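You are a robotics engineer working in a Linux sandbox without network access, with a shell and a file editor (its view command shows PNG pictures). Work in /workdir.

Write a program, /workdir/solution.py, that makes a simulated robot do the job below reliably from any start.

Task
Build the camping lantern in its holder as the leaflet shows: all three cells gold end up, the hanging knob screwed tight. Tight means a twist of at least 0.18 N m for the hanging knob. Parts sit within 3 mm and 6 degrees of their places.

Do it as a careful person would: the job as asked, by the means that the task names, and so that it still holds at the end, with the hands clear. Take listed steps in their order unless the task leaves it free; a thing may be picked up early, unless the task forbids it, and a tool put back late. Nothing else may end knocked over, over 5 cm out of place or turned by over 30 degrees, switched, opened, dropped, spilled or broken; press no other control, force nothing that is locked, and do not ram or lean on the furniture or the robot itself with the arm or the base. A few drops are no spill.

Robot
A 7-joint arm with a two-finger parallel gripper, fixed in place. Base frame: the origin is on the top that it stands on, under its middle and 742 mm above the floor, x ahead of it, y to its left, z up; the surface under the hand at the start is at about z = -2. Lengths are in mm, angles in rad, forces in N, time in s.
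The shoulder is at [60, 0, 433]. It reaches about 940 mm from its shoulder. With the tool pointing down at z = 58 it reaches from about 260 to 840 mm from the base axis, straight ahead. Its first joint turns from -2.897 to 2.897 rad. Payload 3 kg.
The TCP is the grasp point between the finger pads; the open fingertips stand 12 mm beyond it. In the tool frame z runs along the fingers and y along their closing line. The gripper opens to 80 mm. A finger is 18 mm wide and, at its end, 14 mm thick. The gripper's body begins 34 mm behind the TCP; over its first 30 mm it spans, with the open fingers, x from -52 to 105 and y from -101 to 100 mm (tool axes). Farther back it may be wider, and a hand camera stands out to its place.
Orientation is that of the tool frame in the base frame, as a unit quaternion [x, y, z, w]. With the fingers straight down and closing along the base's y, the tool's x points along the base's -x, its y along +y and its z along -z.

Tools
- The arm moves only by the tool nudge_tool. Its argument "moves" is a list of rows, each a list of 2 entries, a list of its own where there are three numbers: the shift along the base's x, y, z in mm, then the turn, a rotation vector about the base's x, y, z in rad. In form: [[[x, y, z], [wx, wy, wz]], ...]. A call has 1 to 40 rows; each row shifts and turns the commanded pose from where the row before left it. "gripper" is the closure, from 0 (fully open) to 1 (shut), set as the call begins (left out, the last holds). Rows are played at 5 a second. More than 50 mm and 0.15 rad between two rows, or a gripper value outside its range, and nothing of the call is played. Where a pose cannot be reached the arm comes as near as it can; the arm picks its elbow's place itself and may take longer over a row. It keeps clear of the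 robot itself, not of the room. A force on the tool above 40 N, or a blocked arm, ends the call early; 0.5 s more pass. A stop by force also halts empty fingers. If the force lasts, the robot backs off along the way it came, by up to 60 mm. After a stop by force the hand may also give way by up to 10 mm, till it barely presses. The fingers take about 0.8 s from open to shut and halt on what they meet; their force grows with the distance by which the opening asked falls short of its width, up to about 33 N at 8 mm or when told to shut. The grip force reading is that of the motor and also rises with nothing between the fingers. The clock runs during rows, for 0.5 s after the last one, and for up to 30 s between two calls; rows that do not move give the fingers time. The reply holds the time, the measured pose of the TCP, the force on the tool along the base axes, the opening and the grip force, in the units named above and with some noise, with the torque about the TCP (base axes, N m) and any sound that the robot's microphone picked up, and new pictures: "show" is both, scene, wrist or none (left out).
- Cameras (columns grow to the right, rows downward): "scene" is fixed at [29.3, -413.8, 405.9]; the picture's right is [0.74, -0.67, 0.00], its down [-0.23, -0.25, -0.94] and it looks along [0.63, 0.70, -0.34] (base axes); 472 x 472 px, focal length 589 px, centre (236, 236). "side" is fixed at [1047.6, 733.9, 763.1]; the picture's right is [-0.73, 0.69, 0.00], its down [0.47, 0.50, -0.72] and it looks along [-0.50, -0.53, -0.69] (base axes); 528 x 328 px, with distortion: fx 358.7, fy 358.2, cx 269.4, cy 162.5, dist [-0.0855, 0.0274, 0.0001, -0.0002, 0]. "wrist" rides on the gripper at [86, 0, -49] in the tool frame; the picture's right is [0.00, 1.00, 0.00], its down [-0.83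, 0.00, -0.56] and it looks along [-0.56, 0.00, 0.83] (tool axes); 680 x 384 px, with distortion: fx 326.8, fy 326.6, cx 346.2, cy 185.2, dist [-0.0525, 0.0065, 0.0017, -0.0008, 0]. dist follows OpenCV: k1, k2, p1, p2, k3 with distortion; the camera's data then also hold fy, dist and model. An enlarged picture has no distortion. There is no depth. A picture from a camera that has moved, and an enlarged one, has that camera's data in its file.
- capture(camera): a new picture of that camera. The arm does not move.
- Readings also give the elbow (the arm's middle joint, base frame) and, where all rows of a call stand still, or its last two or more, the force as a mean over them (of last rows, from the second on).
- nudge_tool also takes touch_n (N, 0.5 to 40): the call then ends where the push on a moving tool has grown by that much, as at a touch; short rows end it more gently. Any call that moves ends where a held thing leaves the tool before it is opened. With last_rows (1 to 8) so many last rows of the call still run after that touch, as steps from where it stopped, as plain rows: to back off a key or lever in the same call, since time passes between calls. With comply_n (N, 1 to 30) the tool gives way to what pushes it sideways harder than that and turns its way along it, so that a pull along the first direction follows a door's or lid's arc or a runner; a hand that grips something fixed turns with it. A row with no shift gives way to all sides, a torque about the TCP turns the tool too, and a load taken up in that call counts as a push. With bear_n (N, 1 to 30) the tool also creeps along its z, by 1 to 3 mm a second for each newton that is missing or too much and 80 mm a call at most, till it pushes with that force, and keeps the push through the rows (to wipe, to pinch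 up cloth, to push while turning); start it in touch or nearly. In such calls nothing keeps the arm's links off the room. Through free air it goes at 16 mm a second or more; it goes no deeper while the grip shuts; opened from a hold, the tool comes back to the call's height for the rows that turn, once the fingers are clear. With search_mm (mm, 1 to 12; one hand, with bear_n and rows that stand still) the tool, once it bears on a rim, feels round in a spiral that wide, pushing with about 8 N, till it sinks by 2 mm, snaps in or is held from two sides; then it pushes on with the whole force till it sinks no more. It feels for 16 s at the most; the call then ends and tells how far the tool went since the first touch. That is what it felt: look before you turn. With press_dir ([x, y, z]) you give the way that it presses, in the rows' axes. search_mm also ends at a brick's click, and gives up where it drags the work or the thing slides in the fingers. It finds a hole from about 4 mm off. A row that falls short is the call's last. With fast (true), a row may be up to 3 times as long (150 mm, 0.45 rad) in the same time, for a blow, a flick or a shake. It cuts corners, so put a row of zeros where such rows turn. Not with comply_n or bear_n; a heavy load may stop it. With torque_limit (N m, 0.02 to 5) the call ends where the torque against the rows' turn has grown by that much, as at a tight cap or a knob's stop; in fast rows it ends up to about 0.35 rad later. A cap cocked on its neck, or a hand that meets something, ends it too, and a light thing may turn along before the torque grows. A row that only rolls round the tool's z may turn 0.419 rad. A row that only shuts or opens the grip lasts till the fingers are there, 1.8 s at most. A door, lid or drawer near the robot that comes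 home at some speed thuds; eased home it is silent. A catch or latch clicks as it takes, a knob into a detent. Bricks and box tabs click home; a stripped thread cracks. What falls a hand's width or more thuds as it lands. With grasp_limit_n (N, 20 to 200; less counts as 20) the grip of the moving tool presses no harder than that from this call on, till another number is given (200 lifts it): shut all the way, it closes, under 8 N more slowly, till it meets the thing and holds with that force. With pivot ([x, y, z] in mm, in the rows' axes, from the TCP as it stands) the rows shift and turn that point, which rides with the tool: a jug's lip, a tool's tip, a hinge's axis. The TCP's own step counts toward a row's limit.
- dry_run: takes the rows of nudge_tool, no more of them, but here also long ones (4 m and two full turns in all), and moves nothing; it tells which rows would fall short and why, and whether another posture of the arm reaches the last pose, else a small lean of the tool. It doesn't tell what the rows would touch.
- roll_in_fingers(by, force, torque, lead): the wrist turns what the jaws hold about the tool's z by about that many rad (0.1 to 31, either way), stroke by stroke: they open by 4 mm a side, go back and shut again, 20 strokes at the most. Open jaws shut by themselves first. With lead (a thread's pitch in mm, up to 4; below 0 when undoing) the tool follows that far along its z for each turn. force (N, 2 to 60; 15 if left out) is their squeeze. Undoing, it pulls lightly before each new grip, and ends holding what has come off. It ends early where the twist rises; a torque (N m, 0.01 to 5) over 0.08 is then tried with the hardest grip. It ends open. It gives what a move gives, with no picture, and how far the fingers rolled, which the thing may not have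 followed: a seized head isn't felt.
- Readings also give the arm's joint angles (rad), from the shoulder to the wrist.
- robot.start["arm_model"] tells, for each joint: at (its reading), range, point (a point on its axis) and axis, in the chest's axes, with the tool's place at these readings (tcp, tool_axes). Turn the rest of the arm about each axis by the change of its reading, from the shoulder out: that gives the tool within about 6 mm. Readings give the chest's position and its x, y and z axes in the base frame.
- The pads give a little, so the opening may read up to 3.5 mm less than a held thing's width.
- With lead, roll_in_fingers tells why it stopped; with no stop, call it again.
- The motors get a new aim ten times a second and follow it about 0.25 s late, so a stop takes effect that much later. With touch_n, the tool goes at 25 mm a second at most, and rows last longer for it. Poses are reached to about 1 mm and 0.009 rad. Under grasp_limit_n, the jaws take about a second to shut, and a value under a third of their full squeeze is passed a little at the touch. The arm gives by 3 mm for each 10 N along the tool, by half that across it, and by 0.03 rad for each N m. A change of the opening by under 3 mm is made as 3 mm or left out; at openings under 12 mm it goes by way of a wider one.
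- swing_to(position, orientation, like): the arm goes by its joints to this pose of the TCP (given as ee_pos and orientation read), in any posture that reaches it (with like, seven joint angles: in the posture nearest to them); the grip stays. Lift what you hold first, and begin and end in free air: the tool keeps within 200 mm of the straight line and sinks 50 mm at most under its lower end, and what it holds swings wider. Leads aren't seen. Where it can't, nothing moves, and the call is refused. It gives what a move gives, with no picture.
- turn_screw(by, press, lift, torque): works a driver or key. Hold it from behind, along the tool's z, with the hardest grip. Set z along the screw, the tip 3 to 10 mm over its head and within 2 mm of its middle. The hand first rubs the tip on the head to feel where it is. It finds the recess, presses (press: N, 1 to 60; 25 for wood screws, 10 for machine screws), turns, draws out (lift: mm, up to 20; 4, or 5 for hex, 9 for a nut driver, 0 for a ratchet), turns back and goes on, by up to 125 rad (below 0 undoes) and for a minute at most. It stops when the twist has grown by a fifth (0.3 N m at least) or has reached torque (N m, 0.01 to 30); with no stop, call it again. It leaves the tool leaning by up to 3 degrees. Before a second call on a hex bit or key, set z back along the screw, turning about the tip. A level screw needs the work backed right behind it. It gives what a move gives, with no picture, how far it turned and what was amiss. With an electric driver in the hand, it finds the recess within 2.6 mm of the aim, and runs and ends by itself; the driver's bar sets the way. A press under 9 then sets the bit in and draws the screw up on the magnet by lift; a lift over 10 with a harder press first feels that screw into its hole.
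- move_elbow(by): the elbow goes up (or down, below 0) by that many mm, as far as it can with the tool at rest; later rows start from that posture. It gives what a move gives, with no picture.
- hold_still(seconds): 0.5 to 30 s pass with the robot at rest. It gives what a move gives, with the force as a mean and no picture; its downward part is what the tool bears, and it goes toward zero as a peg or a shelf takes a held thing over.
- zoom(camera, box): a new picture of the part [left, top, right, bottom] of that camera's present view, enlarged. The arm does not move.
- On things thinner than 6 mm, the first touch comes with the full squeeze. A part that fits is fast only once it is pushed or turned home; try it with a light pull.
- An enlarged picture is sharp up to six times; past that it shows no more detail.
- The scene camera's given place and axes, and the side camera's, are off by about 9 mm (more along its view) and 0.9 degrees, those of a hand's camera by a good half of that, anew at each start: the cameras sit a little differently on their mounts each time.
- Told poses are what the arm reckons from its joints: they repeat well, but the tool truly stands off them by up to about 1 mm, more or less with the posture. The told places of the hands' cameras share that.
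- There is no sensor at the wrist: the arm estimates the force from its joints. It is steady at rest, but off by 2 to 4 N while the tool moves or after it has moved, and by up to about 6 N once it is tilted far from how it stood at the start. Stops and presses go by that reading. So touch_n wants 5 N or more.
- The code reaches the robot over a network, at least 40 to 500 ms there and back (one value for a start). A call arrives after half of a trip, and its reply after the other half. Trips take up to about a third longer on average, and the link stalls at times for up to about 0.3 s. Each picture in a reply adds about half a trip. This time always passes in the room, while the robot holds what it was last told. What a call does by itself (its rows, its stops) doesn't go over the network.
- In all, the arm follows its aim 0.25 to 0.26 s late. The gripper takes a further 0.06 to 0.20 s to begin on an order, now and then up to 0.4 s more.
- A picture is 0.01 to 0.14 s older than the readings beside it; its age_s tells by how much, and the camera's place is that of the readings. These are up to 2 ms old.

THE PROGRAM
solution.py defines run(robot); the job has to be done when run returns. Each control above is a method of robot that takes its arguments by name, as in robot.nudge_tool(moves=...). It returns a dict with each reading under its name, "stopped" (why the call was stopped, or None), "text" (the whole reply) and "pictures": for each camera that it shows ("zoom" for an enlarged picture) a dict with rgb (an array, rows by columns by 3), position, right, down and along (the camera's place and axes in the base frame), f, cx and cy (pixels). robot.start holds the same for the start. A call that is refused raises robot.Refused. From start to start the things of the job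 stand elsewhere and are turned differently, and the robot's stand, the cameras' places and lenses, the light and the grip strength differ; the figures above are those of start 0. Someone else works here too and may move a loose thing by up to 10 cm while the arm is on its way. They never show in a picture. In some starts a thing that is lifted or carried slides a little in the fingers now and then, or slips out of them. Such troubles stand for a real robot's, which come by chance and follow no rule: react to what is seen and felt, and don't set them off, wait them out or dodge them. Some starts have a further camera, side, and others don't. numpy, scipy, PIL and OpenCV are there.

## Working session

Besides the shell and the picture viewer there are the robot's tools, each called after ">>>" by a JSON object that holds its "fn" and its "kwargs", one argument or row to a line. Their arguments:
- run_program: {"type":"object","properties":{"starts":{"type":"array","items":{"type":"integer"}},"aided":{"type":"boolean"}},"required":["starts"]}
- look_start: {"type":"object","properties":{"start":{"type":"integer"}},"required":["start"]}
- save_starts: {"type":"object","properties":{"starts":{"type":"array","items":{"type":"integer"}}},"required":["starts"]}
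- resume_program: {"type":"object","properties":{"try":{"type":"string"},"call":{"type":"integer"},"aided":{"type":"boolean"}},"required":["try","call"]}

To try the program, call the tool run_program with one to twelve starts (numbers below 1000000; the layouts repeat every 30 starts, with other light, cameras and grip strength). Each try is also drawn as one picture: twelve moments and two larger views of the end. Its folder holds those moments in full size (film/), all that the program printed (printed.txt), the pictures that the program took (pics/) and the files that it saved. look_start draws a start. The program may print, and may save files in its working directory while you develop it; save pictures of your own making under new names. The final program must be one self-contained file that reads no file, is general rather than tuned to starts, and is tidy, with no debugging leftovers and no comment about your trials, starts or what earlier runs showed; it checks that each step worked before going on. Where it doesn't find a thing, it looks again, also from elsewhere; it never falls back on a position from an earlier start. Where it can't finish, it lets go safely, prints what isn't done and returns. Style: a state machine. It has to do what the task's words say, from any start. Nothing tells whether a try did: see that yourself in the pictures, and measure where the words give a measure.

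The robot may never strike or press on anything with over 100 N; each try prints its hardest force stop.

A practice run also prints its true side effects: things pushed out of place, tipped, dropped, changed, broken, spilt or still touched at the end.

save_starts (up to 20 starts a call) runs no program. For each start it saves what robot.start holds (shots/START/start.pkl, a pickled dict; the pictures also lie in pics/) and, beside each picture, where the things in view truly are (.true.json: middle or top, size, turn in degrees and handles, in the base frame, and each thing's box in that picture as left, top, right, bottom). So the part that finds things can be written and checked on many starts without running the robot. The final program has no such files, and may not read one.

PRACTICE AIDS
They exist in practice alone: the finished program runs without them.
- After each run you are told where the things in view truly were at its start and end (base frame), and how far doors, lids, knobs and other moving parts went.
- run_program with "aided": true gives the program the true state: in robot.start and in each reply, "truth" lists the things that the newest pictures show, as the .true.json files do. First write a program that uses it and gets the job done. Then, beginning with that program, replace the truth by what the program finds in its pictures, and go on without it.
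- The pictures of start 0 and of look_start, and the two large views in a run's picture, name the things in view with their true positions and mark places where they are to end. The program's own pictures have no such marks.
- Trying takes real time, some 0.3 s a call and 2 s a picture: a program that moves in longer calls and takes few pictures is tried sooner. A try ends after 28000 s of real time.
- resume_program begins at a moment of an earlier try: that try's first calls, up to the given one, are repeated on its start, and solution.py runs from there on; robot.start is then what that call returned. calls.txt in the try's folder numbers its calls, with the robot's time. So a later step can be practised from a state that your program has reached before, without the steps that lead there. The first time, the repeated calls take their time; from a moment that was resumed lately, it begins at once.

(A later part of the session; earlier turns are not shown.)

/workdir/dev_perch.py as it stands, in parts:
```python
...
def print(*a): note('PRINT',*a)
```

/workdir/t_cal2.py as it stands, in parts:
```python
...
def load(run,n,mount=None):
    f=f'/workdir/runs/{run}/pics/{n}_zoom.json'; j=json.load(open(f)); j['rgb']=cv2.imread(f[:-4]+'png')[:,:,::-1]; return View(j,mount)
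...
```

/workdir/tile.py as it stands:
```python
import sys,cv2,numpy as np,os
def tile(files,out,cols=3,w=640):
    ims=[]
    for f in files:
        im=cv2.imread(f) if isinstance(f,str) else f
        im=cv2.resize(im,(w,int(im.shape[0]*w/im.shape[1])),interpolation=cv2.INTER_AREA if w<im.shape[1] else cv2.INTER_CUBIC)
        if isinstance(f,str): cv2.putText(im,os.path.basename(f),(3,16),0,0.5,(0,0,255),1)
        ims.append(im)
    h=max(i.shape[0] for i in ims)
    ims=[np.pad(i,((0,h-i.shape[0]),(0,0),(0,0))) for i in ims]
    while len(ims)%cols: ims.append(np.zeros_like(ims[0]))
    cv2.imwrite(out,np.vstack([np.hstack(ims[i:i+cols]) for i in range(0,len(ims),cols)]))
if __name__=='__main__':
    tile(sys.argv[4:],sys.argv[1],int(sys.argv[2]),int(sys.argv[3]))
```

>>> {"fn": "run_program", "kwargs": {
  "starts": [144,145,146,147,148,149,150,151,152,153,154,155]
}}

```text
start 144: the program ran to its end; ended at 722 s after 348 calls; force stops 0; side effects: none; picture: runs/049_start144/film.png
truly, at the start (base frame, mm): large cell middle [153.0, 655.0, 19.0], turned -120.0 degrees; large cell middle [387.0, 733.0, 19.0], turned -170.0 degrees; large cell middle [331.0, 637.0, 19.0], turned -140.0 degrees; lamp deck middle [283.0, 751.0, 39.0], turned -33.0 degrees; diffuser tube middle [433.0, 611.0, 27.0], turned -77.0 degrees; lantern globe middle [189.0, 408.0, 29.0], turned 8.0 degrees; lantern hood middle [41.0, 600.0, 4.0], turned -149.0 degrees; hanging knob middle [55.0, 479.0, 11.0], turned -158.0 degrees; lantern leaflet middle [494.0, 327.0, 126.0], turned -129.0 degrees; lantern base middle [256.0, 563.0, 87.0], turned -133.0 degrees
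truly, at the end (base frame, mm): large cell middle [251.0, 542.0, 39.0], turned -81.0 degrees; large cell middle [276.0, 569.0, 39.0], turned -97.0 degrees; large cell middle [241.0, 578.0, 39.0], turned 14.0 degrees; lamp deck middle [256.0, 563.0, 93.0], turned -33.0 degrees; diffuser tube middle [255.0, 563.0, 103.0], turned -65.0 degrees; lantern globe middle [256.0, 564.0, 105.0], turned 8.0 degrees; lantern hood middle [255.0, 562.0, 150.0], turned 180.0 degrees; hanging knob middle [256.0, 563.0, 177.0], turned 131.0 degrees; lantern base middle [256.0, 563.0, 87.0], turned -134.0 degrees
grip: the way up ended early (stopped in row 5: the held thing left the tool; the commanded pose is now the measured one)
The lantern is built.

start 145: the program ran to its end; ended at 1710 s after 789 calls; force stops 0; side effects: none; picture: runs/049_start145/film.png
truly, at the start (base frame, mm): large cell middle [446.0, 494.0, 19.0], turned -27.0 degrees; large cell middle [92.0, 361.0, 19.0], turned 54.0 degrees; large cell middle [169.0, 288.0, 19.0], turned 170.0 degrees; lamp deck middle [220.0, 547.0, 40.0], turned -64.0 degrees; diffuser tube middle [246.0, 652.0, 28.0], turned 46.0 degrees; lantern globe middle [442.0, 328.0, 29.0], turned -149.0 degrees; lantern hood middle [456.0, 673.0, 4.0], turned -58.0 degrees; hanging knob middle [468.0, 409.0, 11.0], turned 135.0 degrees
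truly, at the end (base frame, mm): large cell middle [219.0, 392.0, 39.0], turned 172.0 degrees; large cell middle [244.0, 419.0, 39.0], turned -21.0 degrees; large cell middle [255.0, 384.0, 39.0], turned 152.0 degrees; lamp deck middle [239.0, 399.0, 94.0], turned -72.0 degrees; diffuser tube middle [239.0, 399.0, 104.0], turned 29.0 degrees; lantern globe middle [239.0, 398.0, 105.0], turned -117.0 degrees; lantern hood middle [240.0, 398.0, 150.0], turned 46.0 degrees; hanging knob middle [239.0, 399.0, 179.0], turned 6.0 degrees
grip: the way up ended early (stopped in row 7: the held thing left the tool; the commanded pose is now the measured one)
grip: the way up ended early (stopped in row 4: the held thing left the tool; the commanded pose is now the measured one)
grip: the cell is no longer where it was
grip: the way up ended early (stopped in row 6: the held thing left the tool; the commanded pose is now the measured one)
grip: the way up ended early (stopped in row 7: the held thing left the tool; the commanded pose is now the measured one)
release: a move ended early (out of reach)
survey: no hanging knob is to be seen
survey: no hanging knob is to be seen
Not done: hanging knob

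start 146: the program ran to its end; ended at 787 s after 374 calls; force stops 0; side effects: none; picture: runs/049_start146/film.png
truly, at the start (base frame, mm): large cell middle [496.0, 61.0, 22.0], turned -57.0 degrees; large cell middle [413.0, 342.0, 22.0], turned 126.0 degrees; large cell middle [476.0, 319.0, 22.0], turned 1.0 degrees; lamp deck middle [187.0, 138.0, 42.0], turned -133.0 degrees; diffuser tube middle [685.0, 267.0, 31.0], turned 125.0 degrees; lantern globe middle [684.0, 346.0, 32.0], turned -143.0 degrees; lantern hood middle [663.0, 79.0, 7.0], turned 78.0 degrees; hanging knob middle [799.0, 129.0, 14.0], turned 73.0 degrees
truly, at the end (base frame, mm): large cell middle [526.0, 231.0, 42.0], turned -32.0 degrees; large cell middle [548.0, 201.0, 42.0], turned 41.0 degrees; large cell middle [563.0, 234.0, 42.0], turned -35.0 degrees; lamp deck middle [545.0, 222.0, 96.0], turned 68.0 degrees; diffuser tube middle [545.0, 223.0, 107.0], turned 124.0 degrees; lantern globe middle [545.0, 222.0, 108.0], turned -147.0 degrees; lantern hood middle [545.0, 222.0, 153.0], turned 91.0 degrees; hanging knob middle [546.0, 222.0, 180.0], turned 54.0 degrees; lantern base middle [546.0, 222.0, 91.0], turned 5.0 degrees
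grip: the way up ended early (stopped in row 6: the held thing left the tool; the commanded pose is now the measured one)
The lantern is built.

start 147: the program ran to its end; ended at 698 s after 365 calls; force stops 0; side effects: none; picture: runs/049_start147/film.png
truly, at the start (base frame, mm): large cell middle [677.0, 130.0, 24.0], turned -166.0 degrees; large cell middle [828.0, 141.0, 24.0], turned 122.0 degrees; large cell middle [734.0, 182.0, 24.0], turned -166.0 degrees; lamp deck middle [676.0, 301.0, 44.0], turned -12.0 degrees; diffuser tube middle [533.0, 413.0, 33.0], turned 77.0 degrees; lantern globe middle [428.0, 75.0, 34.0], turned 108.0 degrees; lantern hood middle [269.0, 67.0, 9.0], turned -158.0 degrees; hanging knob middle [362.0, 176.0, 16.0], turned -113.0 degrees; lantern base middle [571.0, 190.0, 93.0], turned -178.0 degrees; lantern leaflet middle [613.0, -153.0, 132.0], turned 180.0 degrees
truly, at the end (base frame, mm): large cell middle [589.0, 181.0, 44.0], turned 157.0 degrees; large cell middle [554.0, 179.0, 44.0], turned 111.0 degrees; large cell middle [570.0, 211.0, 44.0], turned -36.0 degrees; lamp deck middle [570.0, 191.0, 98.0], turned -16.0 degrees; diffuser tube middle [570.0, 191.0, 108.0], turned 69.0 degrees; lantern globe middle [571.0, 190.0, 110.0], turned 124.0 degrees; lantern hood middle [570.0, 190.0, 155.0], turned -71.0 degrees; hanging knob middle [571.0, 190.0, 182.0], turned -161.0 degrees; lantern base middle [571.0, 190.0, 93.0], turned -177.0 degrees
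grip: the cell is no longer where it was
The lantern is built.

start 148: the program ran to its end; ended at 759 s after 396 calls; force stops 0; side effects: none; picture: runs/049_start148/film.png
truly, at the start (base frame, mm): large cell middle [408.0, 506.0, 24.0], turned 78.0 degrees; large cell middle [667.0, 459.0, 24.0], turned 156.0 degrees; large cell middle [566.0, 479.0, 24.0], turned -11.0 degrees; lamp deck middle [500.0, 551.0, 44.0], turned -64.0 degrees; diffuser tube middle [327.0, 296.0, 32.0], turned 106.0 degrees; lantern globe middle [417.0, 139.0, 34.0], turned 172.0 degrees; lantern hood middle [617.0, 291.0, 9.0], turned 162.0 degrees; hanging knob middle [231.0, 273.0, 16.0], turned -165.0 degrees; lantern base middle [480.0, 369.0, 92.0], turned -131.0 degrees
truly, at the end (base frame, mm): large cell middle [500.0, 375.0, 44.0], turned -80.0 degrees; large cell middle [464.0, 382.0, 44.0], turned 32.0 degrees; large cell middle [477.0, 347.0, 44.0], turned -59.0 degrees; lamp deck middle [480.0, 369.0, 98.0], turned -75.0 degrees; diffuser tube middle [480.0, 369.0, 108.0], turned 46.0 degrees; lantern globe middle [480.0, 369.0, 110.0], turned -173.0 degrees; lantern hood middle [481.0, 368.0, 155.0], turned 163.0 degrees; hanging knob middle [480.0, 369.0, 182.0], turned 130.0 degrees; lantern base middle [480.0, 369.0, 92.0], turned -131.0 degrees
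grip: the way up ended early (stopped in row 4: the held thing left the tool; the commanded pose is now the measured one)
The lantern is built.

start 149: the program ran to its end; ended at 794 s after 348 calls; force stops 0; side effects: none; picture: runs/049_start149/film.png
truly, at the start (base frame, mm): large cell middle [186.0, 745.0, 19.0], turned 87.0 degrees; large cell middle [78.0, 377.0, 19.0], turned -75.0 degrees; large cell middle [49.0, 557.0, 19.0], turned -77.0 degrees; lamp deck middle [-19.0, 313.0, 39.0], turned 124.0 degrees; diffuser tube middle [231.0, 430.0, 27.0], turned 7.0 degrees; lantern globe middle [58.0, 693.0, 29.0], turned 25.0 degrees; lantern hood middle [313.0, 665.0, 4.0], turned -131.0 degrees; hanging knob middle [411.0, 674.0, 11.0], turned -153.0 degrees; lantern base middle [156.0, 542.0, 87.0], turned 95.0 degrees
truly, at the end (base frame, mm): large cell middle [143.0, 559.0, 39.0], turned -161.0 degrees; large cell middle [147.0, 522.0, 39.0], turned 175.0 degrees; large cell middle [177.0, 545.0, 39.0], turned -131.0 degrees; lamp deck middle [156.0, 542.0, 93.0], turned 95.0 degrees; diffuser tube middle [156.0, 542.0, 103.0], turned 23.0 degrees; lantern globe middle [156.0, 542.0, 105.0], turned 26.0 degrees; lantern hood middle [156.0, 541.0, 150.0], turned -100.0 degrees; hanging knob middle [156.0, 542.0, 177.0], turned -173.0 degrees; lantern base middle [156.0, 542.0, 87.0], turned 96.0 degrees
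The lantern is built.

start 150: the program ran to its end; ended at 725 s after 344 calls; force stops 0; side effects: none; picture: runs/049_start150/film.png
truly, at the start (base frame, mm): large cell middle [621.0, 69.0, 23.0], turned 2.0 degrees; large cell middle [273.0, 168.0, 23.0], turned -11.0 degrees; large cell middle [288.0, 315.0, 23.0], turned 173.0 degrees; lamp deck middle [189.0, 262.0, 44.0], turned 79.0 degrees; diffuser tube middle [626.0, 370.0, 32.0], turned 105.0 degrees; lantern globe middle [454.0, 374.0, 33.0], turned -58.0 degrees; lantern hood middle [759.0, 328.0, 8.0], turned -66.0 degrees; hanging knob middle [712.0, 87.0, 15.0], turned 96.0 degrees; lantern base middle [472.0, 239.0, 92.0], turned -5.0 degrees; lantern leaflet middle [413.0, 572.0, 131.0], turned -12.0 degrees
truly, at the end (base frame, mm): large cell middle [470.0, 218.0, 43.0], turned 5.0 degrees; large cell middle [492.0, 248.0, 43.0], turned 43.0 degrees; large cell middle [455.0, 252.0, 43.0], turned -101.0 degrees; lamp deck middle [472.0, 239.0, 98.0], turned 54.0 degrees; diffuser tube middle [471.0, 238.0, 108.0], turned 104.0 degrees; lantern globe middle [471.0, 239.0, 109.0], turned -74.0 degrees; lantern hood middle [472.0, 239.0, 154.0], turned -64.0 degrees; hanging knob middle [472.0, 239.0, 181.0], turned 77.0 degrees; lantern base middle [472.0, 239.0, 92.0], turned -6.0 degrees; lantern leaflet middle [413.0, 572.0, 131.0], turned -12.0 degrees
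The lantern is built.

start 151: the program ran to its end; ended at 1949 s after 732 calls; force stops 0; side effects: none; picture: runs/049_start151/film.png
truly, at the start (base frame, mm): large cell middle [632.0, 253.0, 23.0], turned -58.0 degrees; large cell middle [622.0, 53.0, 23.0], turned -33.0 degrees; large cell middle [675.0, 43.0, 23.0], turned -165.0 degrees; lamp deck middle [820.0, 171.0, 44.0], turned 81.0 degrees; diffuser tube middle [552.0, 48.0, 32.0], turned -33.0 degrees; lantern globe middle [495.0, 266.0, 33.0], turned -128.0 degrees; lantern hood middle [230.0, 268.0, 8.0], turned -18.0 degrees; hanging knob middle [382.0, 235.0, 15.0], turned -47.0 degrees; lantern base middle [529.0, 135.0, 92.0], turned 179.0 degrees; lantern leaflet middle [467.0, -156.0, 131.0], turned 169.0 degrees
truly, at the end (base frame, mm): large cell middle [530.0, 156.0, 43.0], turned 43.0 degrees; large cell middle [547.0, 124.0, 43.0], turned 17.0 degrees; large cell middle [510.0, 125.0, 43.0], turned 82.0 degrees; lamp deck middle [529.0, 135.0, 98.0], turned 78.0 degrees; diffuser tube middle [529.0, 134.0, 108.0], turned -21.0 degrees; lantern globe middle [530.0, 135.0, 109.0], turned -145.0 degrees; lantern hood middle [529.0, 136.0, 154.0], turned -73.0 degrees; hanging knob middle [529.0, 135.0, 181.0], turned -132.0 degrees; lantern base middle [529.0, 135.0, 92.0], turned 178.0 degrees; lantern leaflet middle [467.0, -156.0, 131.0], turned 169.0 degrees
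grip: the way up ended early (stopped in row 7: the held thing left the tool; the commanded pose is now the measured one)
grip: the way up ended early (stopped in row 5: the held thing left the tool; the commanded pose is now the measured one)
grip: the way up ended early (stopped in row 7: the held thing left the tool; the commanded pose is now the measured one)
grip: the way up ended early (stopped in row 5: the held thing left the tool; the commanded pose is now the measured one)
carry: a swing ended early (the held thing left the tool; the commanded pose is now the measured one)
verify: the cell is not in its place
grip: the way up ended early (stopped in row 6: the held thing left the tool; the commanded pose is now the measured one)
grip: the way up ended early (stopped in row 6: the held thing left the tool; the commanded pose is now the measured one)
The lantern is built.

start 152: the program ran to its end; ended at 636 s after 320 calls; force stops 0; side effects: none; picture: runs/049_start152/film.png
truly, at the start (base frame, mm): large cell middle [196.0, 682.0, 20.0], turned 105.0 degrees; large cell middle [339.0, 747.0, 20.0], turned 67.0 degrees; large cell middle [248.0, 652.0, 20.0], turned -103.0 degrees; lamp deck middle [161.0, 835.0, 40.0], turned 91.0 degrees; diffuser tube middle [127.0, 698.0, 28.0], turned 27.0 degrees; lantern globe middle [245.0, 457.0, 30.0], turned 172.0 degrees; lantern hood middle [73.0, 367.0, 5.0], turned -154.0 degrees; hanging knob middle [-32.0, 509.0, 12.0], turned -145.0 degrees; lantern base middle [116.0, 537.0, 88.0], turned -130.0 degrees; lantern leaflet middle [420.0, 406.0, 127.0], turned -128.0 degrees
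truly, at the end (base frame, mm): large cell middle [100.0, 550.0, 40.0], turned -122.0 degrees; large cell middle [136.0, 544.0, 40.0], turned 141.0 degrees; large cell middle [113.0, 516.0, 40.0], turned -134.0 degrees; lamp deck middle [116.0, 537.0, 94.0], turned -59.0 degrees; diffuser tube middle [116.0, 537.0, 104.0], turned 28.0 degrees; lantern globe middle [116.0, 537.0, 106.0], turned -173.0 degrees; lantern hood middle [116.0, 536.0, 151.0], turned -153.0 degrees; hanging knob middle [116.0, 537.0, 178.0], turned 164.0 degrees; lantern base middle [116.0, 537.0, 88.0], turned -130.0 degrees; lantern leaflet middle [420.0, 406.0, 127.0], turned -128.0 degrees
The lantern is built.

start 153: the program ran to its end; ended at 1003 s after 453 calls; force stops 0; side effects: none; picture: runs/049_start153/film.png
truly, at the start (base frame, mm): large cell middle [213.0, 532.0, 24.0], turned -5.0 degrees; large cell middle [123.0, 324.0, 24.0], turned 30.0 degrees; large cell middle [28.0, 431.0, 24.0], turned -59.0 degrees; lamp deck middle [-150.0, 330.0, 44.0], turned 175.0 degrees; diffuser tube middle [243.0, 641.0, 33.0], turned -21.0 degrees; lantern globe middle [3.0, 333.0, 34.0], turned 148.0 degrees; lantern hood middle [-17.0, 705.0, 9.0], turned -160.0 degrees; hanging knob middle [218.0, 796.0, 16.0], turned -14.0 degrees; lantern base middle [74.0, 545.0, 93.0], turned 88.0 degrees
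truly, at the end (base frame, mm): large cell middle [64.0, 564.0, 44.0], turned 124.0 degrees; large cell middle [62.0, 527.0, 44.0], turned -88.0 degrees; large cell middle [96.0, 544.0, 44.0], turned -138.0 degrees; lamp deck middle [74.0, 546.0, 98.0], turned -137.0 degrees; diffuser tube middle [74.0, 546.0, 109.0], turned -2.0 degrees; lantern globe middle [74.0, 545.0, 110.0], turned 148.0 degrees; lantern hood middle [74.0, 545.0, 155.0], turned -161.0 degrees; hanging knob middle [74.0, 545.0, 182.0], turned 46.0 degrees; lantern base middle [74.0, 545.0, 93.0], turned 87.0 degrees; lantern leaflet middle [-198.0, 631.0, 132.0], turned 87.0 degrees
grip: the way up ended early (stopped in row 4: the held thing left the tool; the commanded pose is now the measured one)
grip: the way up ended early (stopped in row 7: the held thing left the tool; the commanded pose is now the measured one)
The lantern is built.

start 154: the program ran to its end; ended at 748 s after 397 calls; force stops 0; side effects: none; picture: runs/049_start154/film.png
truly, at the start (base frame, mm): large cell middle [452.0, 15.0, 22.0], turned -114.0 degrees; large cell middle [358.0, 24.0, 22.0], turned -145.0 degrees; large cell middle [333.0, 216.0, 22.0], turned -24.0 degrees; lamp deck middle [228.0, 178.0, 42.0], turned 71.0 degrees; diffuser tube middle [340.0, 330.0, 30.0], turned 123.0 degrees; lantern globe middle [652.0, 195.0, 32.0], turned -125.0 degrees; lantern hood middle [849.0, 217.0, 7.0], turned 91.0 degrees; hanging knob middle [584.0, 57.0, 14.0], turned -128.0 degrees; lantern leaflet middle [480.0, 504.0, 129.0], turned 2.0 degrees
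truly, at the end (base frame, mm): large cell middle [487.0, 202.0, 42.0], turned 38.0 degrees; large cell middle [505.0, 170.0, 42.0], turned 156.0 degrees; large cell middle [524.0, 202.0, 42.0], turned -55.0 degrees; lamp deck middle [506.0, 192.0, 96.0], turned -77.0 degrees; diffuser tube middle [506.0, 192.0, 106.0], turned 96.0 degrees; lantern globe middle [505.0, 192.0, 108.0], turned -123.0 degrees; lantern hood middle [506.0, 191.0, 153.0], turned -132.0 degrees; hanging knob middle [506.0, 191.0, 180.0], turned -180.0 degrees; lantern base middle [506.0, 191.0, 90.0], turned -1.0 degrees; lantern leaflet middle [480.0, 504.0, 129.0], turned 2.0 degrees
The lantern is built.

start 155: the program ran to its end; ended at 705 s after 343 calls; force stops 0; side effects: none; picture: runs/049_start155/film.png
truly, at the start (base frame, mm): large cell middle [610.0, -145.0, 23.0], turned -52.0 degrees; large cell middle [521.0, -362.0, 23.0], turned 85.0 degrees; large cell middle [640.0, -310.0, 23.0], turned -125.0 degrees; lamp deck middle [713.0, -431.0, 44.0], turned -102.0 degrees; diffuser tube middle [619.0, 23.0, 32.0], turned -147.0 degrees; lantern globe middle [421.0, 109.0, 33.0], turned 1.0 degrees; lantern hood middle [439.0, -307.0, 8.0], turned 136.0 degrees; hanging knob middle [419.0, -19.0, 15.0], turned 86.0 degrees; lantern leaflet middle [376.0, -478.0, 131.0], turned 134.0 degrees; lantern base middle [526.0, -209.0, 92.0], turned 137.0 degrees
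truly, at the end (base frame, mm): large cell middle [532.0, -229.0, 43.0], turned -125.0 degrees; large cell middle [505.0, -205.0, 43.0], turned -60.0 degrees; large cell middle [540.0, -194.0, 43.0], turned 29.0 degrees; lamp deck middle [526.0, -209.0, 98.0], turned -87.0 degrees; diffuser tube middle [526.0, -209.0, 108.0], turned -176.0 degrees; lantern globe middle [526.0, -209.0, 109.0], turned -46.0 degrees; lantern hood middle [526.0, -210.0, 154.0], turned 160.0 degrees; hanging knob middle [526.0, -209.0, 181.0], turned 36.0 degrees; lantern base middle [526.0, -209.0, 92.0], turned 138.0 degrees; lantern leaflet middle [376.0, -478.0, 131.0], turned 134.0 degrees
The lantern is built.
```

```bash
cd /workdir && grep -n roll_in runs/049_start145/calls.txt; n=$(grep -n roll_in runs/049_start145/calls.txt | head -1 | cut -d: -f1); sed -n "$((n-22)),$((n+22))p" runs/049_start145/calls.txt; ls runs/049_start145/pics | tail -150 | head -40 | tr '\n' ' '; echo; for s in 144 146 147 148 149 150; do grep -B1 roll_in runs/049_start$s/calls.txt | tr '\n' '|'; echo; done
```

```text
543:543 1030.0 s roll_in_fingers
544:544 1089.9 s roll_in_fingers
545:545 1106.8 s roll_in_fingers
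546:546 1122.3 s roll_in_fingers
547:547 1138.4 s roll_in_fingers
548:548 1154.2 s roll_in_fingers
521 934.7 s nudge_tool
522 936.0 s hold_still
523 936.3 s zoom
524 938.0 s nudge_tool
525 940.6 s nudge_tool
526 942.5 s nudge_tool
527 944.5 s nudge_tool
528 945.8 s hold_still
529 946.1 s zoom
530 948.5 s swing_to
531 950.0 s hold_still
532 950.2 s zoom
533 951.8 s nudge_tool
534 953.4 s nudge_tool
535 955.4 s nudge_tool
536 956.7 s nudge_tool
537 958.3 s nudge_tool
538 959.5 s hold_still
539 959.9 s zoom
540 961.9 s nudge_tool
541 962.9 s swing_to
542 965.5 s nudge_tool
543 1030.0 s roll_in_fingers
544 1089.9 s roll_in_fingers
545 1106.8 s roll_in_fingers
546 1122.3 s roll_in_fingers
547 1138.4 s roll_in_fingers
548 1154.2 s roll_in_fingers
549 1155.6 s nudge_tool
550 1156.6 s nudge_tool
551 1162.0 s nudge_tool
552 1163.5 s nudge_tool
553 1165.6 s swing_to
554 1167.3 s swing_to
555 1168.6 s hold_still
556 1168.9 s zoom
557 1175.0 s zoom
558 1175.6 s zoom
559 1178.8 s zoom
560 1179.3 s zoom
561 1180.0 s zoom
562 1184.1 s swing_to
563 1185.3 s hold_still
564 1185.6 s zoom
565 1191.5 s zoom
736_zoom.json 736_zoom.png 737_zoom.json 737_zoom.png 738_zoom.json 738_zoom.png 739_zoom.json 739_zoom.png 740_zoom.json 740_zoom.png 744_zoom.json 744_zoom.png 745_zoom.json 745_zoom.png 746_zoom.json 746_zoom.png 747_zoom.json 747_zoom.png 748_zoom.json 748_zoom.png 749_zoom.json 749_zoom.png 754_zoom.json 754_zoom.png 755_zoom.json 755_zoom.png 756_zoom.json 756_zoom.png 757_zoom.json 757_zoom.png 758_zoom.json 758_zoom.png 759_zoom.json 759_zoom.png 760_zoom.json 760_zoom.png 761_zoom.json 761_zoom.png 766_zoom.json 766_zoom.png 
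339 546.3 s nudge_tool|340 613.5 s roll_in_fingers|341 676.7 s roll_in_fingers|342 714.0 s roll_in_fingers|
365 621.2 s nudge_tool|366 689.7 s roll_in_fingers|367 753.3 s roll_in_fingers|368 778.2 s roll_in_fingers|
354 525.1 s nudge_tool|355 590.1 s roll_in_fingers|356 653.3 s roll_in_fingers|357 690.8 s roll_in_fingers|
388 582.9 s nudge_tool|389 650.6 s roll_in_fingers|390 716.1 s roll_in_fingers|391 752.9 s roll_in_fingers|
340 622.2 s nudge_tool|341 685.4 s roll_in_fingers|342 748.5 s roll_in_fingers|343 785.7 s roll_in_fingers|
335 543.0 s nudge_tool|336 613.8 s roll_in_fingers|337 680.3 s roll_in_fingers|338 716.9 s roll_in_fingers|
```

View /workdir/runs/049_start145/film.png

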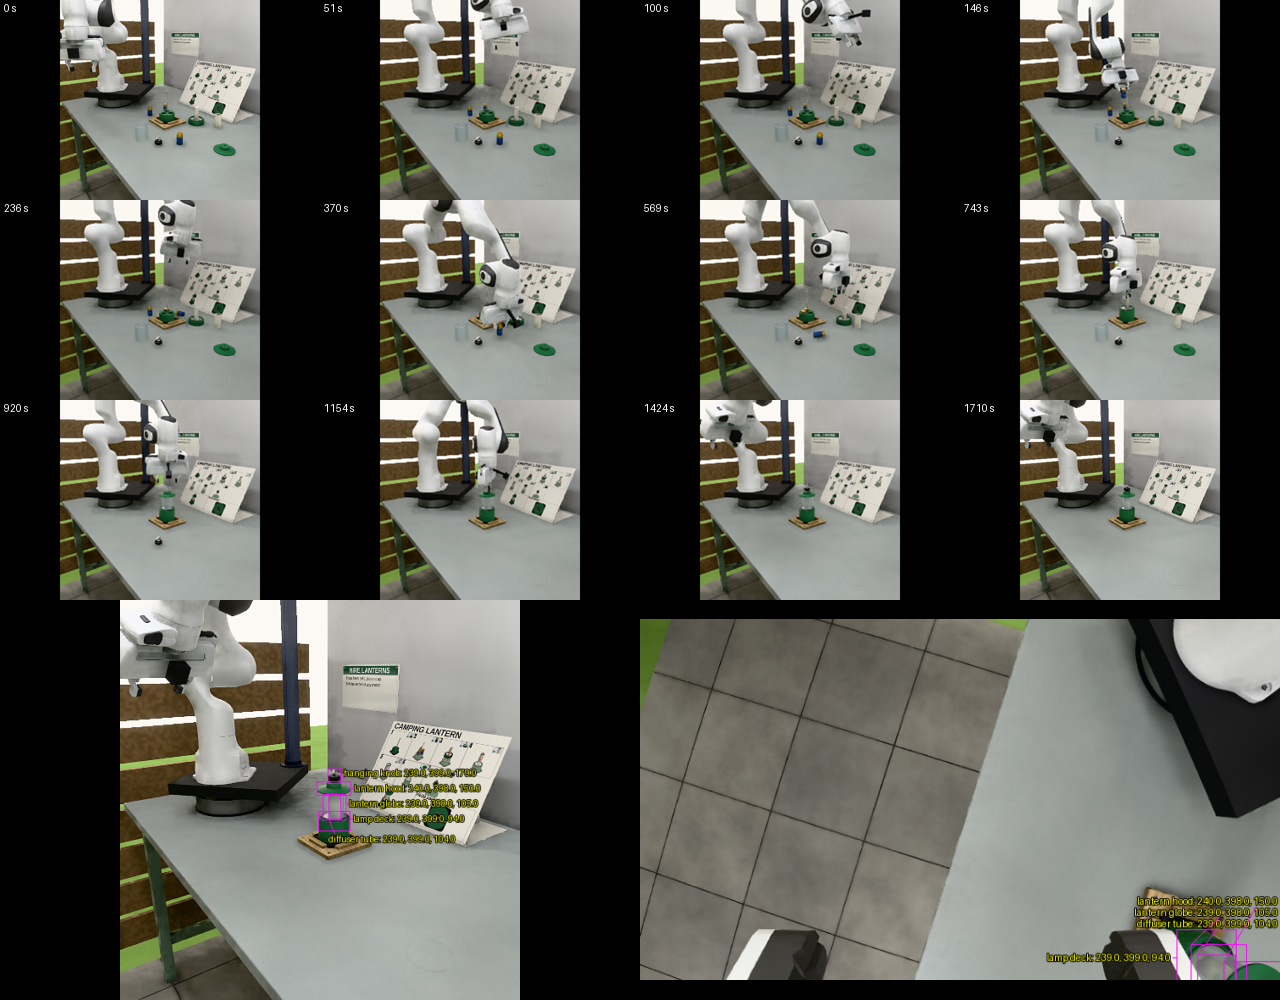

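```bash
cd /workdir && cat > solution.py <<'EOF'
def run(robot):
    print(robot.start["text"])
    for _ in range(4):
        r = robot.roll_in_fingers(by=25, force=20, lead=1.0, torque=0.36)
        print('-----'); print(r["text"])
EOF
grep -h -A0 "roll_" runs/04[67]_*/log.txt | cut -c1-600 | head -8
```

```text
   #324 roll_ 0 {'by': 25, 'force': 20, 'lead': 1.0, 'torque': 0.36} t661 [327.2 463.5 184.7] F [ 0.9 -0.4  1.5] g 45.8  fingers rolled: 16.755 | strokes: 6
   #325 roll_ 0 {'by': 25, 'force': 20, 'lead': 1.0, 'torque': 0.36} t726 [327.  463.2 181.5] F [2.  0.3 0.7] g 45.8  fingers rolled: 15.708 | strokes: 6
   #326 roll_ 0 {'by': 25, 'force': 20, 'lead': 1.0, 'torque': 0.36} t774 [327.2 462.8 180.6] F [ 2.  -1.6  0.7] g 46.1  fingers rolled: 5.445 | strokes: 5 | stopped: the twist at the wrist rose to the torque asked for
--
   #439 roll_ 0 {'by': 25, 'force': 20, 'lead': 1.0, 'torque': 0.36} t760 [583.7 182.8 185.7] F [-0.2  0.6 -1.9] g 45.9  fingers rolled: 17.279 | strokes: 7
   #440 roll_ 0 {'by': 25, 'force': 20, 'lead': 1.0, 'torque': 0.36} t824 [584.9 182.7 184.9] F [-0.8 -0.2 -0.1] g 45.5  fingers rolled: 15.708 | strokes: 6
   #441 roll_ 0 {'by': 25, 'force': 20, 'lead': 1.0, 'torque': 0.36} t868 [583.6 182.8 184. ] F [-0.9  0.2 -0.6] g 45.5  fingers rolled: 4.992 | strokes: 5 | stopped: the twist at the wrist rose to the torque asked for
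--
```

>>> {"fn": "resume_program", "kwargs": {
  "try": "049_start145",
  "call": 542
}}

```text
start 145: the program ran to its end; ended at 1123 s after 4 calls; force stops 0; side effects: hl knob is still touched; picture: runs/050_start145/film.png
truly, at the start (base frame, mm): large cell middle [446.0, 494.0, 19.0], turned -27.0 degrees; large cell middle [92.0, 361.0, 19.0], turned 54.0 degrees; large cell middle [169.0, 288.0, 19.0], turned 170.0 degrees; lamp deck middle [220.0, 547.0, 40.0], turned -64.0 degrees; diffuser tube middle [246.0, 652.0, 28.0], turned 46.0 degrees; lantern globe middle [442.0, 328.0, 29.0], turned -149.0 degrees; lantern hood middle [456.0, 673.0, 4.0], turned -58.0 degrees; hanging knob middle [468.0, 409.0, 11.0], turned 135.0 degrees
truly, at the end (base frame, mm): large cell middle [219.0, 391.0, 39.0], turned 173.0 degrees; large cell middle [243.0, 419.0, 39.0], turned -20.0 degrees; large cell middle [255.0, 384.0, 39.0], turned 153.0 degrees; lamp deck middle [239.0, 398.0, 94.0], turned -71.0 degrees; diffuser tube middle [238.0, 398.0, 104.0], turned 30.0 degrees; lantern globe middle [239.0, 397.0, 105.0], turned -116.0 degrees; lantern hood middle [239.0, 398.0, 150.0], turned 47.0 degrees; hanging knob middle [239.0, 398.0, 179.0], turned -173.0 degrees; lantern base middle [239.0, 398.0, 88.0], turned 48.0 degrees; lantern leaflet middle [-19.0, 634.0, 127.0], turned 48.0 degrees
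time: 965.5
ee_pos: [239.3, 399.0, 182.4]
orientation: [-0.607, 0.794, 0.0, 0.001]
ft_force: [-0.1, -0.7, 2.2]
torque: [0.02, -0.01, 0.08]
finger_gap: 52.8
grasp_force: 0.1
joint angles: [1.079, 0.208, 0.063, 2.601, -0.044, 0.332, -0.124]
elbow: [123.9, 131.2, 724.9]
joints allow a turn about the tool's z of: [2.793, -4.189]
chest position: [0.0, 0.2, 433.0]
chest axes: [[1.0, 0.0, 0.0], [0.0, 1.0, 0.0], [0.0, 0.0, 1.0]]
-----
time: 1030.2
ee_pos: [239.5, 398.9, 177.7]
orientation: [0.542, 0.84, 0.001, -0.009]
ft_force: [-0.4, -0.4, -0.3]
mean force: [-0.37, -0.31, -0.25]
torque: [0.01, 0.0, 0.08]
finger_gap: 45.8
grasp_force: 0.0
joint angles: [1.487, 0.234, -0.297, 2.595, 0.265, 0.326, 2.093]
elbow: [96.9, 148.0, 722.0]
chest position: [0.0, 0.2, 433.0]
chest axes: [[1.0, 0.0, 0.0], [0.0, 1.0, 0.0], [0.0, 0.0, 1.0]]
fingers rolled: 18.151
strokes: 7
-----
time: 1082.7
ee_pos: [239.2, 398.5, 177.2]
orientation: [0.734, 0.679, -0.002, -0.007]
ft_force: [1.2, -0.1, -0.1]
torque: [-0.07, 0.17, 0.13]
finger_gap: 30.0
grasp_force: 21.5
joint angles: [2.365, 0.546, -1.072, 2.519, 1.018, 0.581, 2.079]
elbow: [-30.0, 191.1, 682.2]
chest position: [0.0, 0.2, 433.0]
chest axes: [[1.0, 0.0, 0.0], [0.0, 1.0, 0.0], [0.0, 0.0, 1.0]]
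fingers rolled: 6.318
strokes: 11
stopped: the arm has no room for the strokes
-----
time: 1101.3
ee_pos: [239.2, 398.6, 177.0]
orientation: [0.734, 0.679, -0.002, -0.007]
ft_force: [1.2, -0.3, -0.1]
torque: [-0.06, 0.17, 0.11]
finger_gap: 30.0
grasp_force: 21.4
joint angles: [2.363, 0.548, -1.07, 2.519, 1.019, 0.581, 2.079]
elbow: [-30.0, 191.1, 682.2]
chest position: [0.0, 0.2, 433.0]
chest axes: [[1.0, 0.0, 0.0], [0.0, 1.0, 0.0], [0.0, 0.0, 1.0]]
fingers rolled: 0.0
strokes: 3
stopped: the arm has no room for the strokes
-----
time: 1122.5
ee_pos: [239.2, 398.7, 176.9]
orientation: [0.734, 0.679, -0.002, -0.007]
ft_force: [1.2, -0.3, -0.1]
torque: [-0.08, 0.18, 0.1]
finger_gap: 30.0
grasp_force: 21.2
joint angles: [2.363, 0.548, -1.07, 2.519, 1.019, 0.581, 2.079]
elbow: [-30.0, 191.1, 682.2]
chest position: [0.0, 0.2, 433.0]
chest axes: [[1.0, 0.0, 0.0], [0.0, 1.0, 0.0], [0.0, 0.0, 1.0]]
fingers rolled: 0.0
strokes: 3
stopped: the arm has no room for the strokes
```

```bash
cd /workdir && cp /tmp/final_v4.py solution.py; cat dev_truth.py; cat build.sh sub.py; grep -h "roll_" runs/0*/log.txt | grep -o "stopped: .*" | sort | uniq -c; grep -n "class Kinematics" -A28 src/b_*; for d in runs/04[589]_*; do echo -n "$(basename $d):$(grep -c roll_in $d/calls.txt) "; done
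```

```text
NAMES={'large cell':CELL,'lamp deck':DECK,'diffuser tube':DIFFUSER,'lantern globe':GLOBE,'lantern hood':HOOD,'hanging knob':KNOB}
def survey(self):
    arm=self.arm; az=self.outward(self.base.p); V=[]; T=list(self.robot.start['truth'])
    if self.loose or self.fitted: raise Trouble('not found')
    for r in (0,270,-250):
        t=self.base.p+r*heading(az)
        C=[(a,s) for a in(0,np.pi) for s in (-0.45,-0.3,-0.15,0,0.15,0.3,0.45)]
        self.look_from([arm.looking(t,az+a,s,490) for a,s in C],[4*s*s for a,s in C]); V.append(arm.picture()); T=STATE['last']+T
    self.fixed+=leaflet_bodies(spot_leaflet(V,self.base.p)[0])
    for t in T:
        if t['name'] in NAMES and all(level_distance(p.pose.p,t['centre'])>10 for p in self.loose):
            self.loose.append(Part(NAMES[t['name']],Pose([*t['centre'][:2],self.table])))
    return self.choose_part
Job.survey=survey
#!/bin/bash
cd /workdir; cat src/*.py "$@" > solution.py; python3 -m py_compile solution.py
def sub(f,a,b):
    f='/workdir/src/'+f if '/' not in f else f
    import glob; f=glob.glob(f+'*')[0]
    s=open(f).read(); assert s.count(a)==1,(f,a,s.count(a)); open(f,'w').write(s.replace(a,b))

def cut(f,a,b,new):
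    import glob; f=glob.glob('/workdir/src/'+f+'*')[0]; s=open(f).read(); i=s.index(a); j=s.index(b,i) if b else len(s); open(f,'w').write(s[:i]+new+s[j:])
      1 stopped: it turns too hard, or the strokes slip, at about 0.34 N m
     86 stopped: the twist at the wrist rose to the torque asked for
11:class Kinematics:
12-    """Forward and inverse kinematics from the arm's own model, for many postures at once."""
13-
14-    def __init__(self, start):
15-        model = start["arm_model"]
16-        chest = Pose(start["chest position"], np.array(start["chest axes"]).T)
17-        self.zero = np.array(model["at"])
18-        margin = np.array([0.05, 0.05, 0.05, 0.09, 0.08, 0.05, 0.15])
19-        self.low, self.high = np.array(model["range"]).T + [margin, -margin]
20-        self.high[0] = 2.05                         # beyond it, the elbow meets the robot's mast
21-        self.low[2], self.high[2] = -1.6, 1.6       # the elbow stays up
22-        self.points = chest(model["point"])
23-        self.axes = unit(np.array(model["axis"]) @ chest.R.T)
24-        self.tool = chest @ Pose(model["tcp"], np.array(model["tool_axes"]).T)
25-        self.shoulder = self.points[0]
26-
27-    def confine(self, azimuth):
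28-        """Keeps the arm on the side of its work, since the rest of the room is not known."""
29-        self.low[0], self.high[0] = np.clip(azimuth + np.array([-1.6, 1.6]), self.low[0], self.high[0])
30-
31-    def forward(self, q):
32-        """The tool's place and axes, and each joint's place and axis, for each row of q."""
33-        q = np.atleast_2d(q)
34-        R, shift = np.tile(np.eye(3), (len(q), 1, 1)), np.zeros((len(q), 3))
35-        points, axes = [], []
36-        for point, axis, angle in zip(self.points, self.axes, (q - self.zero).T):
37-            points.append(R @ point + shift)
38-            axes.append(R @ axis)
39-            R = R @ turn(angle[:, None] * axis)
045_start120:3 045_start121:3 045_start122:3 045_start123:3 045_start124:3 045_start125:3 045_start126:3 045_start127:3 045_start128:3 045_start129:3 045_start130:3 045_start131:3 048_start132:3 048_start133:3 048_start134:3 048_start135:3 048_start136:3 048_start137:3 048_start138:3 048_start139:3 048_start140:3 048_start141:0 048_start142:3 048_start143:3 049_start144:3 049_start145:6 049_start146:3 049_start147:3 049_start148:3 049_start149:3 049_start150:3 049_start151:9 049_start152:3 049_start153:3 049_start154:3 049_start155:3 
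```

```bash
cd /workdir && grep -B1 roll_in runs/049_start151/calls.txt | tr '\n' '|'; python3 - <<'EOF'
import pickle,glob
s=pickle.load(open(sorted(glob.glob('/workdir/shots/*/start.pkl'))[0],'rb'))
print(s['arm_model']['range'])
EOF
cat > solution.py <<'EOF'
def run(robot):
    print(list(robot.start), robot.start["joint angles"])
    print([l for l in robot.start["text"].split("\n") if "allow" in l])
    for _ in range(9):
        r = robot.roll_in_fingers(by=5, force=20, lead=1.0, torque=0.36)
        print(r["time"], r["ee_pos"], r["joint angles"], r["finger_gap"], r["fingers rolled"], r["strokes"], r["stopped"])
        if r["stopped"]:
            break
EOF
```

```text
710 1347.9 s nudge_tool|711 1413.6 s roll_in_fingers|712 1477.0 s roll_in_fingers|713 1545.6 s roll_in_fingers|714 1606.4 s roll_in_fingers|715 1678.0 s roll_in_fingers|716 1749.4 s roll_in_fingers|--|723 1761.9 s nudge_tool|724 1826.0 s roll_in_fingers|725 1886.7 s roll_in_fingers|726 1939.8 s roll_in_fingers|[[-2.86234, 2.86234], [-1.72788, 1.72788], [-2.86234, 2.86234], [0.10472, 3.03687], [-2.86234, 2.86234], [-0.57596, 3.12414], [-3.64774, 2.07694]]
```

>>> {"fn": "resume_program", "kwargs": {
  "try": "049_start145",
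  "call": 542
}}

```text
start 145: the program ran to its end; ended at 1163 s after 8 calls; force stops 0; side effects: none; picture: runs/051_start145/film.png
truly, at the start (base frame, mm): large cell middle [446.0, 494.0, 19.0], turned -27.0 degrees; large cell middle [92.0, 361.0, 19.0], turned 54.0 degrees; large cell middle [169.0, 288.0, 19.0], turned 170.0 degrees; lamp deck middle [220.0, 547.0, 40.0], turned -64.0 degrees; diffuser tube middle [246.0, 652.0, 28.0], turned 46.0 degrees; lantern globe middle [442.0, 328.0, 29.0], turned -149.0 degrees; lantern hood middle [456.0, 673.0, 4.0], turned -58.0 degrees; hanging knob middle [468.0, 409.0, 11.0], turned 135.0 degrees
truly, at the end (base frame, mm): lamp deck middle [238.0, 398.0, 94.0], turned -72.0 degrees; diffuser tube middle [238.0, 399.0, 104.0], turned 29.0 degrees; lantern globe middle [238.0, 398.0, 105.0], turned -117.0 degrees; lantern hood middle [239.0, 398.0, 150.0], turned 46.0 degrees; hanging knob middle [239.0, 399.0, 177.0], turned 116.0 degrees; lantern base middle [239.0, 399.0, 88.0], turned 47.0 degrees; lantern leaflet middle [-19.0, 634.0, 127.0], turned 48.0 degrees
['stopped', 'text', 'time', 'ee_pos', 'orientation', 'ft_force', 'torque', 'finger_gap', 'grasp_force', 'joint angles', 'elbow', "joints allow a turn about the tool's z of", 'chest position', 'chest axes', 'pictures', 'arm_model'] [1.079, 0.208, 0.063, 2.601, -0.044, 0.332, -0.124]
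["joints allow a turn about the tool's z of: [2.793, -4.189]"]
985.1 [239.4, 398.9, 181.0] [1.278, 0.213, -0.115, 2.599, 0.079, 0.333, 1.635] 45.8 4.992 3 None
1012.8 [239.7, 398.8, 179.8] [1.215, 0.216, -0.059, 2.595, 0.03, 0.339, 0.372] 45.8 4.992 3 None
1032.1 [239.3, 398.3, 179.6] [1.482, 0.227, -0.295, 2.597, 0.208, 0.333, 2.086] 45.8 4.992 3 None
1060.8 [239.6, 399.1, 178.4] [1.302, 0.223, -0.134, 2.595, 0.124, 0.33, 0.841] 45.8 4.992 3 None
1089.0 [239.2, 399.2, 177.7] [1.044, 0.223, 0.094, 2.597, -0.019, 0.326, -0.353] 45.9 4.992 3 None
1108.5 [239.5, 398.1, 177.0] [1.37, 0.229, -0.195, 2.597, 0.187, 0.325, 1.353] 46.8 4.992 3 None
1136.8 [239.5, 399.0, 176.5] [1.077, 0.229, 0.066, 2.592, 0.031, 0.333, 0.154] 45.8 4.992 3 None
1162.7 [239.4, 398.1, 175.7] [0.813, 0.239, 0.295, 2.602, -0.152, 0.309, -0.508] 45.9 2.985 4 the twist at the wrist rose to the torque asked for
```

```bash
cd /workdir && cat > solution.py <<'EOF'
def run(robot):
    print(robot.start["ee_pos"], robot.start["joint angles"])
    print([l for l in robot.start["text"].split("\n") if "allow" in l])
    for _ in range(6):
        r = robot.roll_in_fingers(by=25, force=20, lead=1.0, torque=0.36)
        print(r["time"], r["ee_pos"], r["joint angles"], r["ft_force"], r["finger_gap"], r["fingers rolled"], r["strokes"], r["stopped"])
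        t = robot.capture(camera="scene")["truth"]
        t = t["things"] if isinstance(t, dict) else t
        print("    ", [x for x in t if "knob" in x["name"]][0]["centre"])
        if r["stopped"]:
            break
EOF
```

```text
(no output)
```

>>> {"fn": "resume_program", "kwargs": {
  "try": "049_start151",
  "call": 710,
  "aided": true
}}

```text
start 151: the program ran to its end; ended at 1557 s after 6 calls; force stops 0; side effects: none; picture: runs/052_start151/film.png
truly, at the start (base frame, mm): large cell middle [632.0, 253.0, 23.0], turned -58.0 degrees; large cell middle [622.0, 53.0, 23.0], turned -33.0 degrees; large cell middle [675.0, 43.0, 23.0], turned -165.0 degrees; lamp deck middle [820.0, 171.0, 44.0], turned 81.0 degrees; diffuser tube middle [552.0, 48.0, 32.0], turned -33.0 degrees; lantern globe middle [495.0, 266.0, 33.0], turned -128.0 degrees; lantern hood middle [230.0, 268.0, 8.0], turned -18.0 degrees; hanging knob middle [382.0, 235.0, 15.0], turned -47.0 degrees; lantern base middle [529.0, 135.0, 92.0], turned 179.0 degrees; lantern leaflet middle [467.0, -156.0, 131.0], turned 169.0 degrees
truly, at the end (base frame, mm): large cell middle [529.0, 156.0, 43.0], turned 45.0 degrees; large cell middle [547.0, 124.0, 43.0], turned 20.0 degrees; large cell middle [510.0, 124.0, 43.0], turned 85.0 degrees; lamp deck middle [529.0, 135.0, 98.0], turned 80.0 degrees; diffuser tube middle [529.0, 135.0, 108.0], turned -14.0 degrees; lantern globe middle [529.0, 134.0, 109.0], turned -143.0 degrees; lantern hood middle [529.0, 135.0, 154.0], turned -71.0 degrees; hanging knob middle [529.0, 135.0, 181.0], turned -102.0 degrees; lantern base middle [529.0, 135.0, 92.0], turned -180.0 degrees; lantern leaflet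 middle [467.0, -156.0, 131.0], turned 169.0 degrees
[528.7, 136.0, 187.1] [0.278, 0.29, 0.005, 2.438, 0.003, 0.414, 0.539]
["joints allow a turn about the tool's z of: [2.269, -4.887]"]
1413.1 [527.6, 135.2, 182.4] [0.977, 0.387, -0.63, 2.412, 0.555, 0.469, 2.066] [-0.2, -1.6, -1.0] 45.9 17.628 7 None
     [529.0, 135.0, 184.0]
1476.8 [528.6, 136.2, 178.3] [0.97, 0.398, -0.616, 2.412, 0.565, 0.449, 2.075] [-0.4, -0.4, -1.3] 45.9 15.708 6 None
     [528.0, 135.0, 182.0]
1556.5 [528.2, 136.1, 177.0] [0.541, 0.326, -0.23, 2.436, 0.187, 0.386, 0.623] [-0.4, -2.2, -0.4] 46.8 13.91 7 the twist at the wrist rose to the torque asked for
     [529.0, 135.0, 181.0]
```

```bash
cd /workdir && cp /tmp/final_v4.py solution.py; sed -n 696,732p runs/049_start151/calls.txt | tr '\n' '|'; ls runs/049_start151/pics | grep -E '^7[0-3].*png'; python3 tile.py /tmp/t.png 4 320 $(ls runs/049_start151/pics/7[0-3]*.png | tail -4); ls runs/049_start151/film
```

```text
696 1325.8 s zoom|697 1327.9 s swing_to|698 1329.6 s swing_to|699 1331.0 s hold_still|700 1331.4 s zoom|701 1333.2 s nudge_tool|702 1334.8 s nudge_tool|703 1336.7 s nudge_tool|704 1338.3 s nudge_tool|705 1340.0 s nudge_tool|706 1341.5 s hold_still|707 1341.8 s zoom|708 1344.0 s nudge_tool|709 1345.2 s swing_to|710 1347.9 s nudge_tool|711 1413.6 s roll_in_fingers|712 1477.0 s roll_in_fingers|713 1545.6 s roll_in_fingers|714 1606.4 s roll_in_fingers|715 1678.0 s roll_in_fingers|716 1749.4 s roll_in_fingers|717 1750.7 s nudge_tool|718 1752.4 s nudge_tool|719 1753.8 s hold_still|720 1754.2 s zoom|721 1756.4 s nudge_tool|722 1759.1 s swing_to|723 1761.9 s nudge_tool|724 1826.0 s roll_in_fingers|725 1886.7 s roll_in_fingers|726 1939.8 s roll_in_fingers|727 1941.1 s nudge_tool|728 1942.8 s nudge_tool|729 1944.3 s hold_still|730 1944.7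 s zoom|731 1947.4 s swing_to|732 1949.3 s swing_to|700_zoom.png
704_zoom.png
710_zoom.png
716_zoom.png
722_zoom.png
729_zoom.png
734_zoom.png
00_0s.png
01_49s.png
02_98s.png
03_161s.png
04_255s.png
05_396s.png
06_643s.png
07_793s.png
08_978s.png
09_1205s.png
10_1546s.png
11_1949s.png
```

View /tmp/t.png

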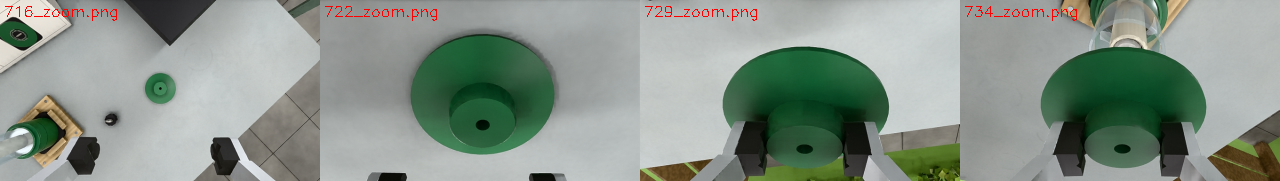

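```bash
cd /workdir && python3 tile.py /tmp/t.png 2 600 $(ls runs/049_start151/pics/*.png | sort -V | tail -4)
```

```text
(no output)
```

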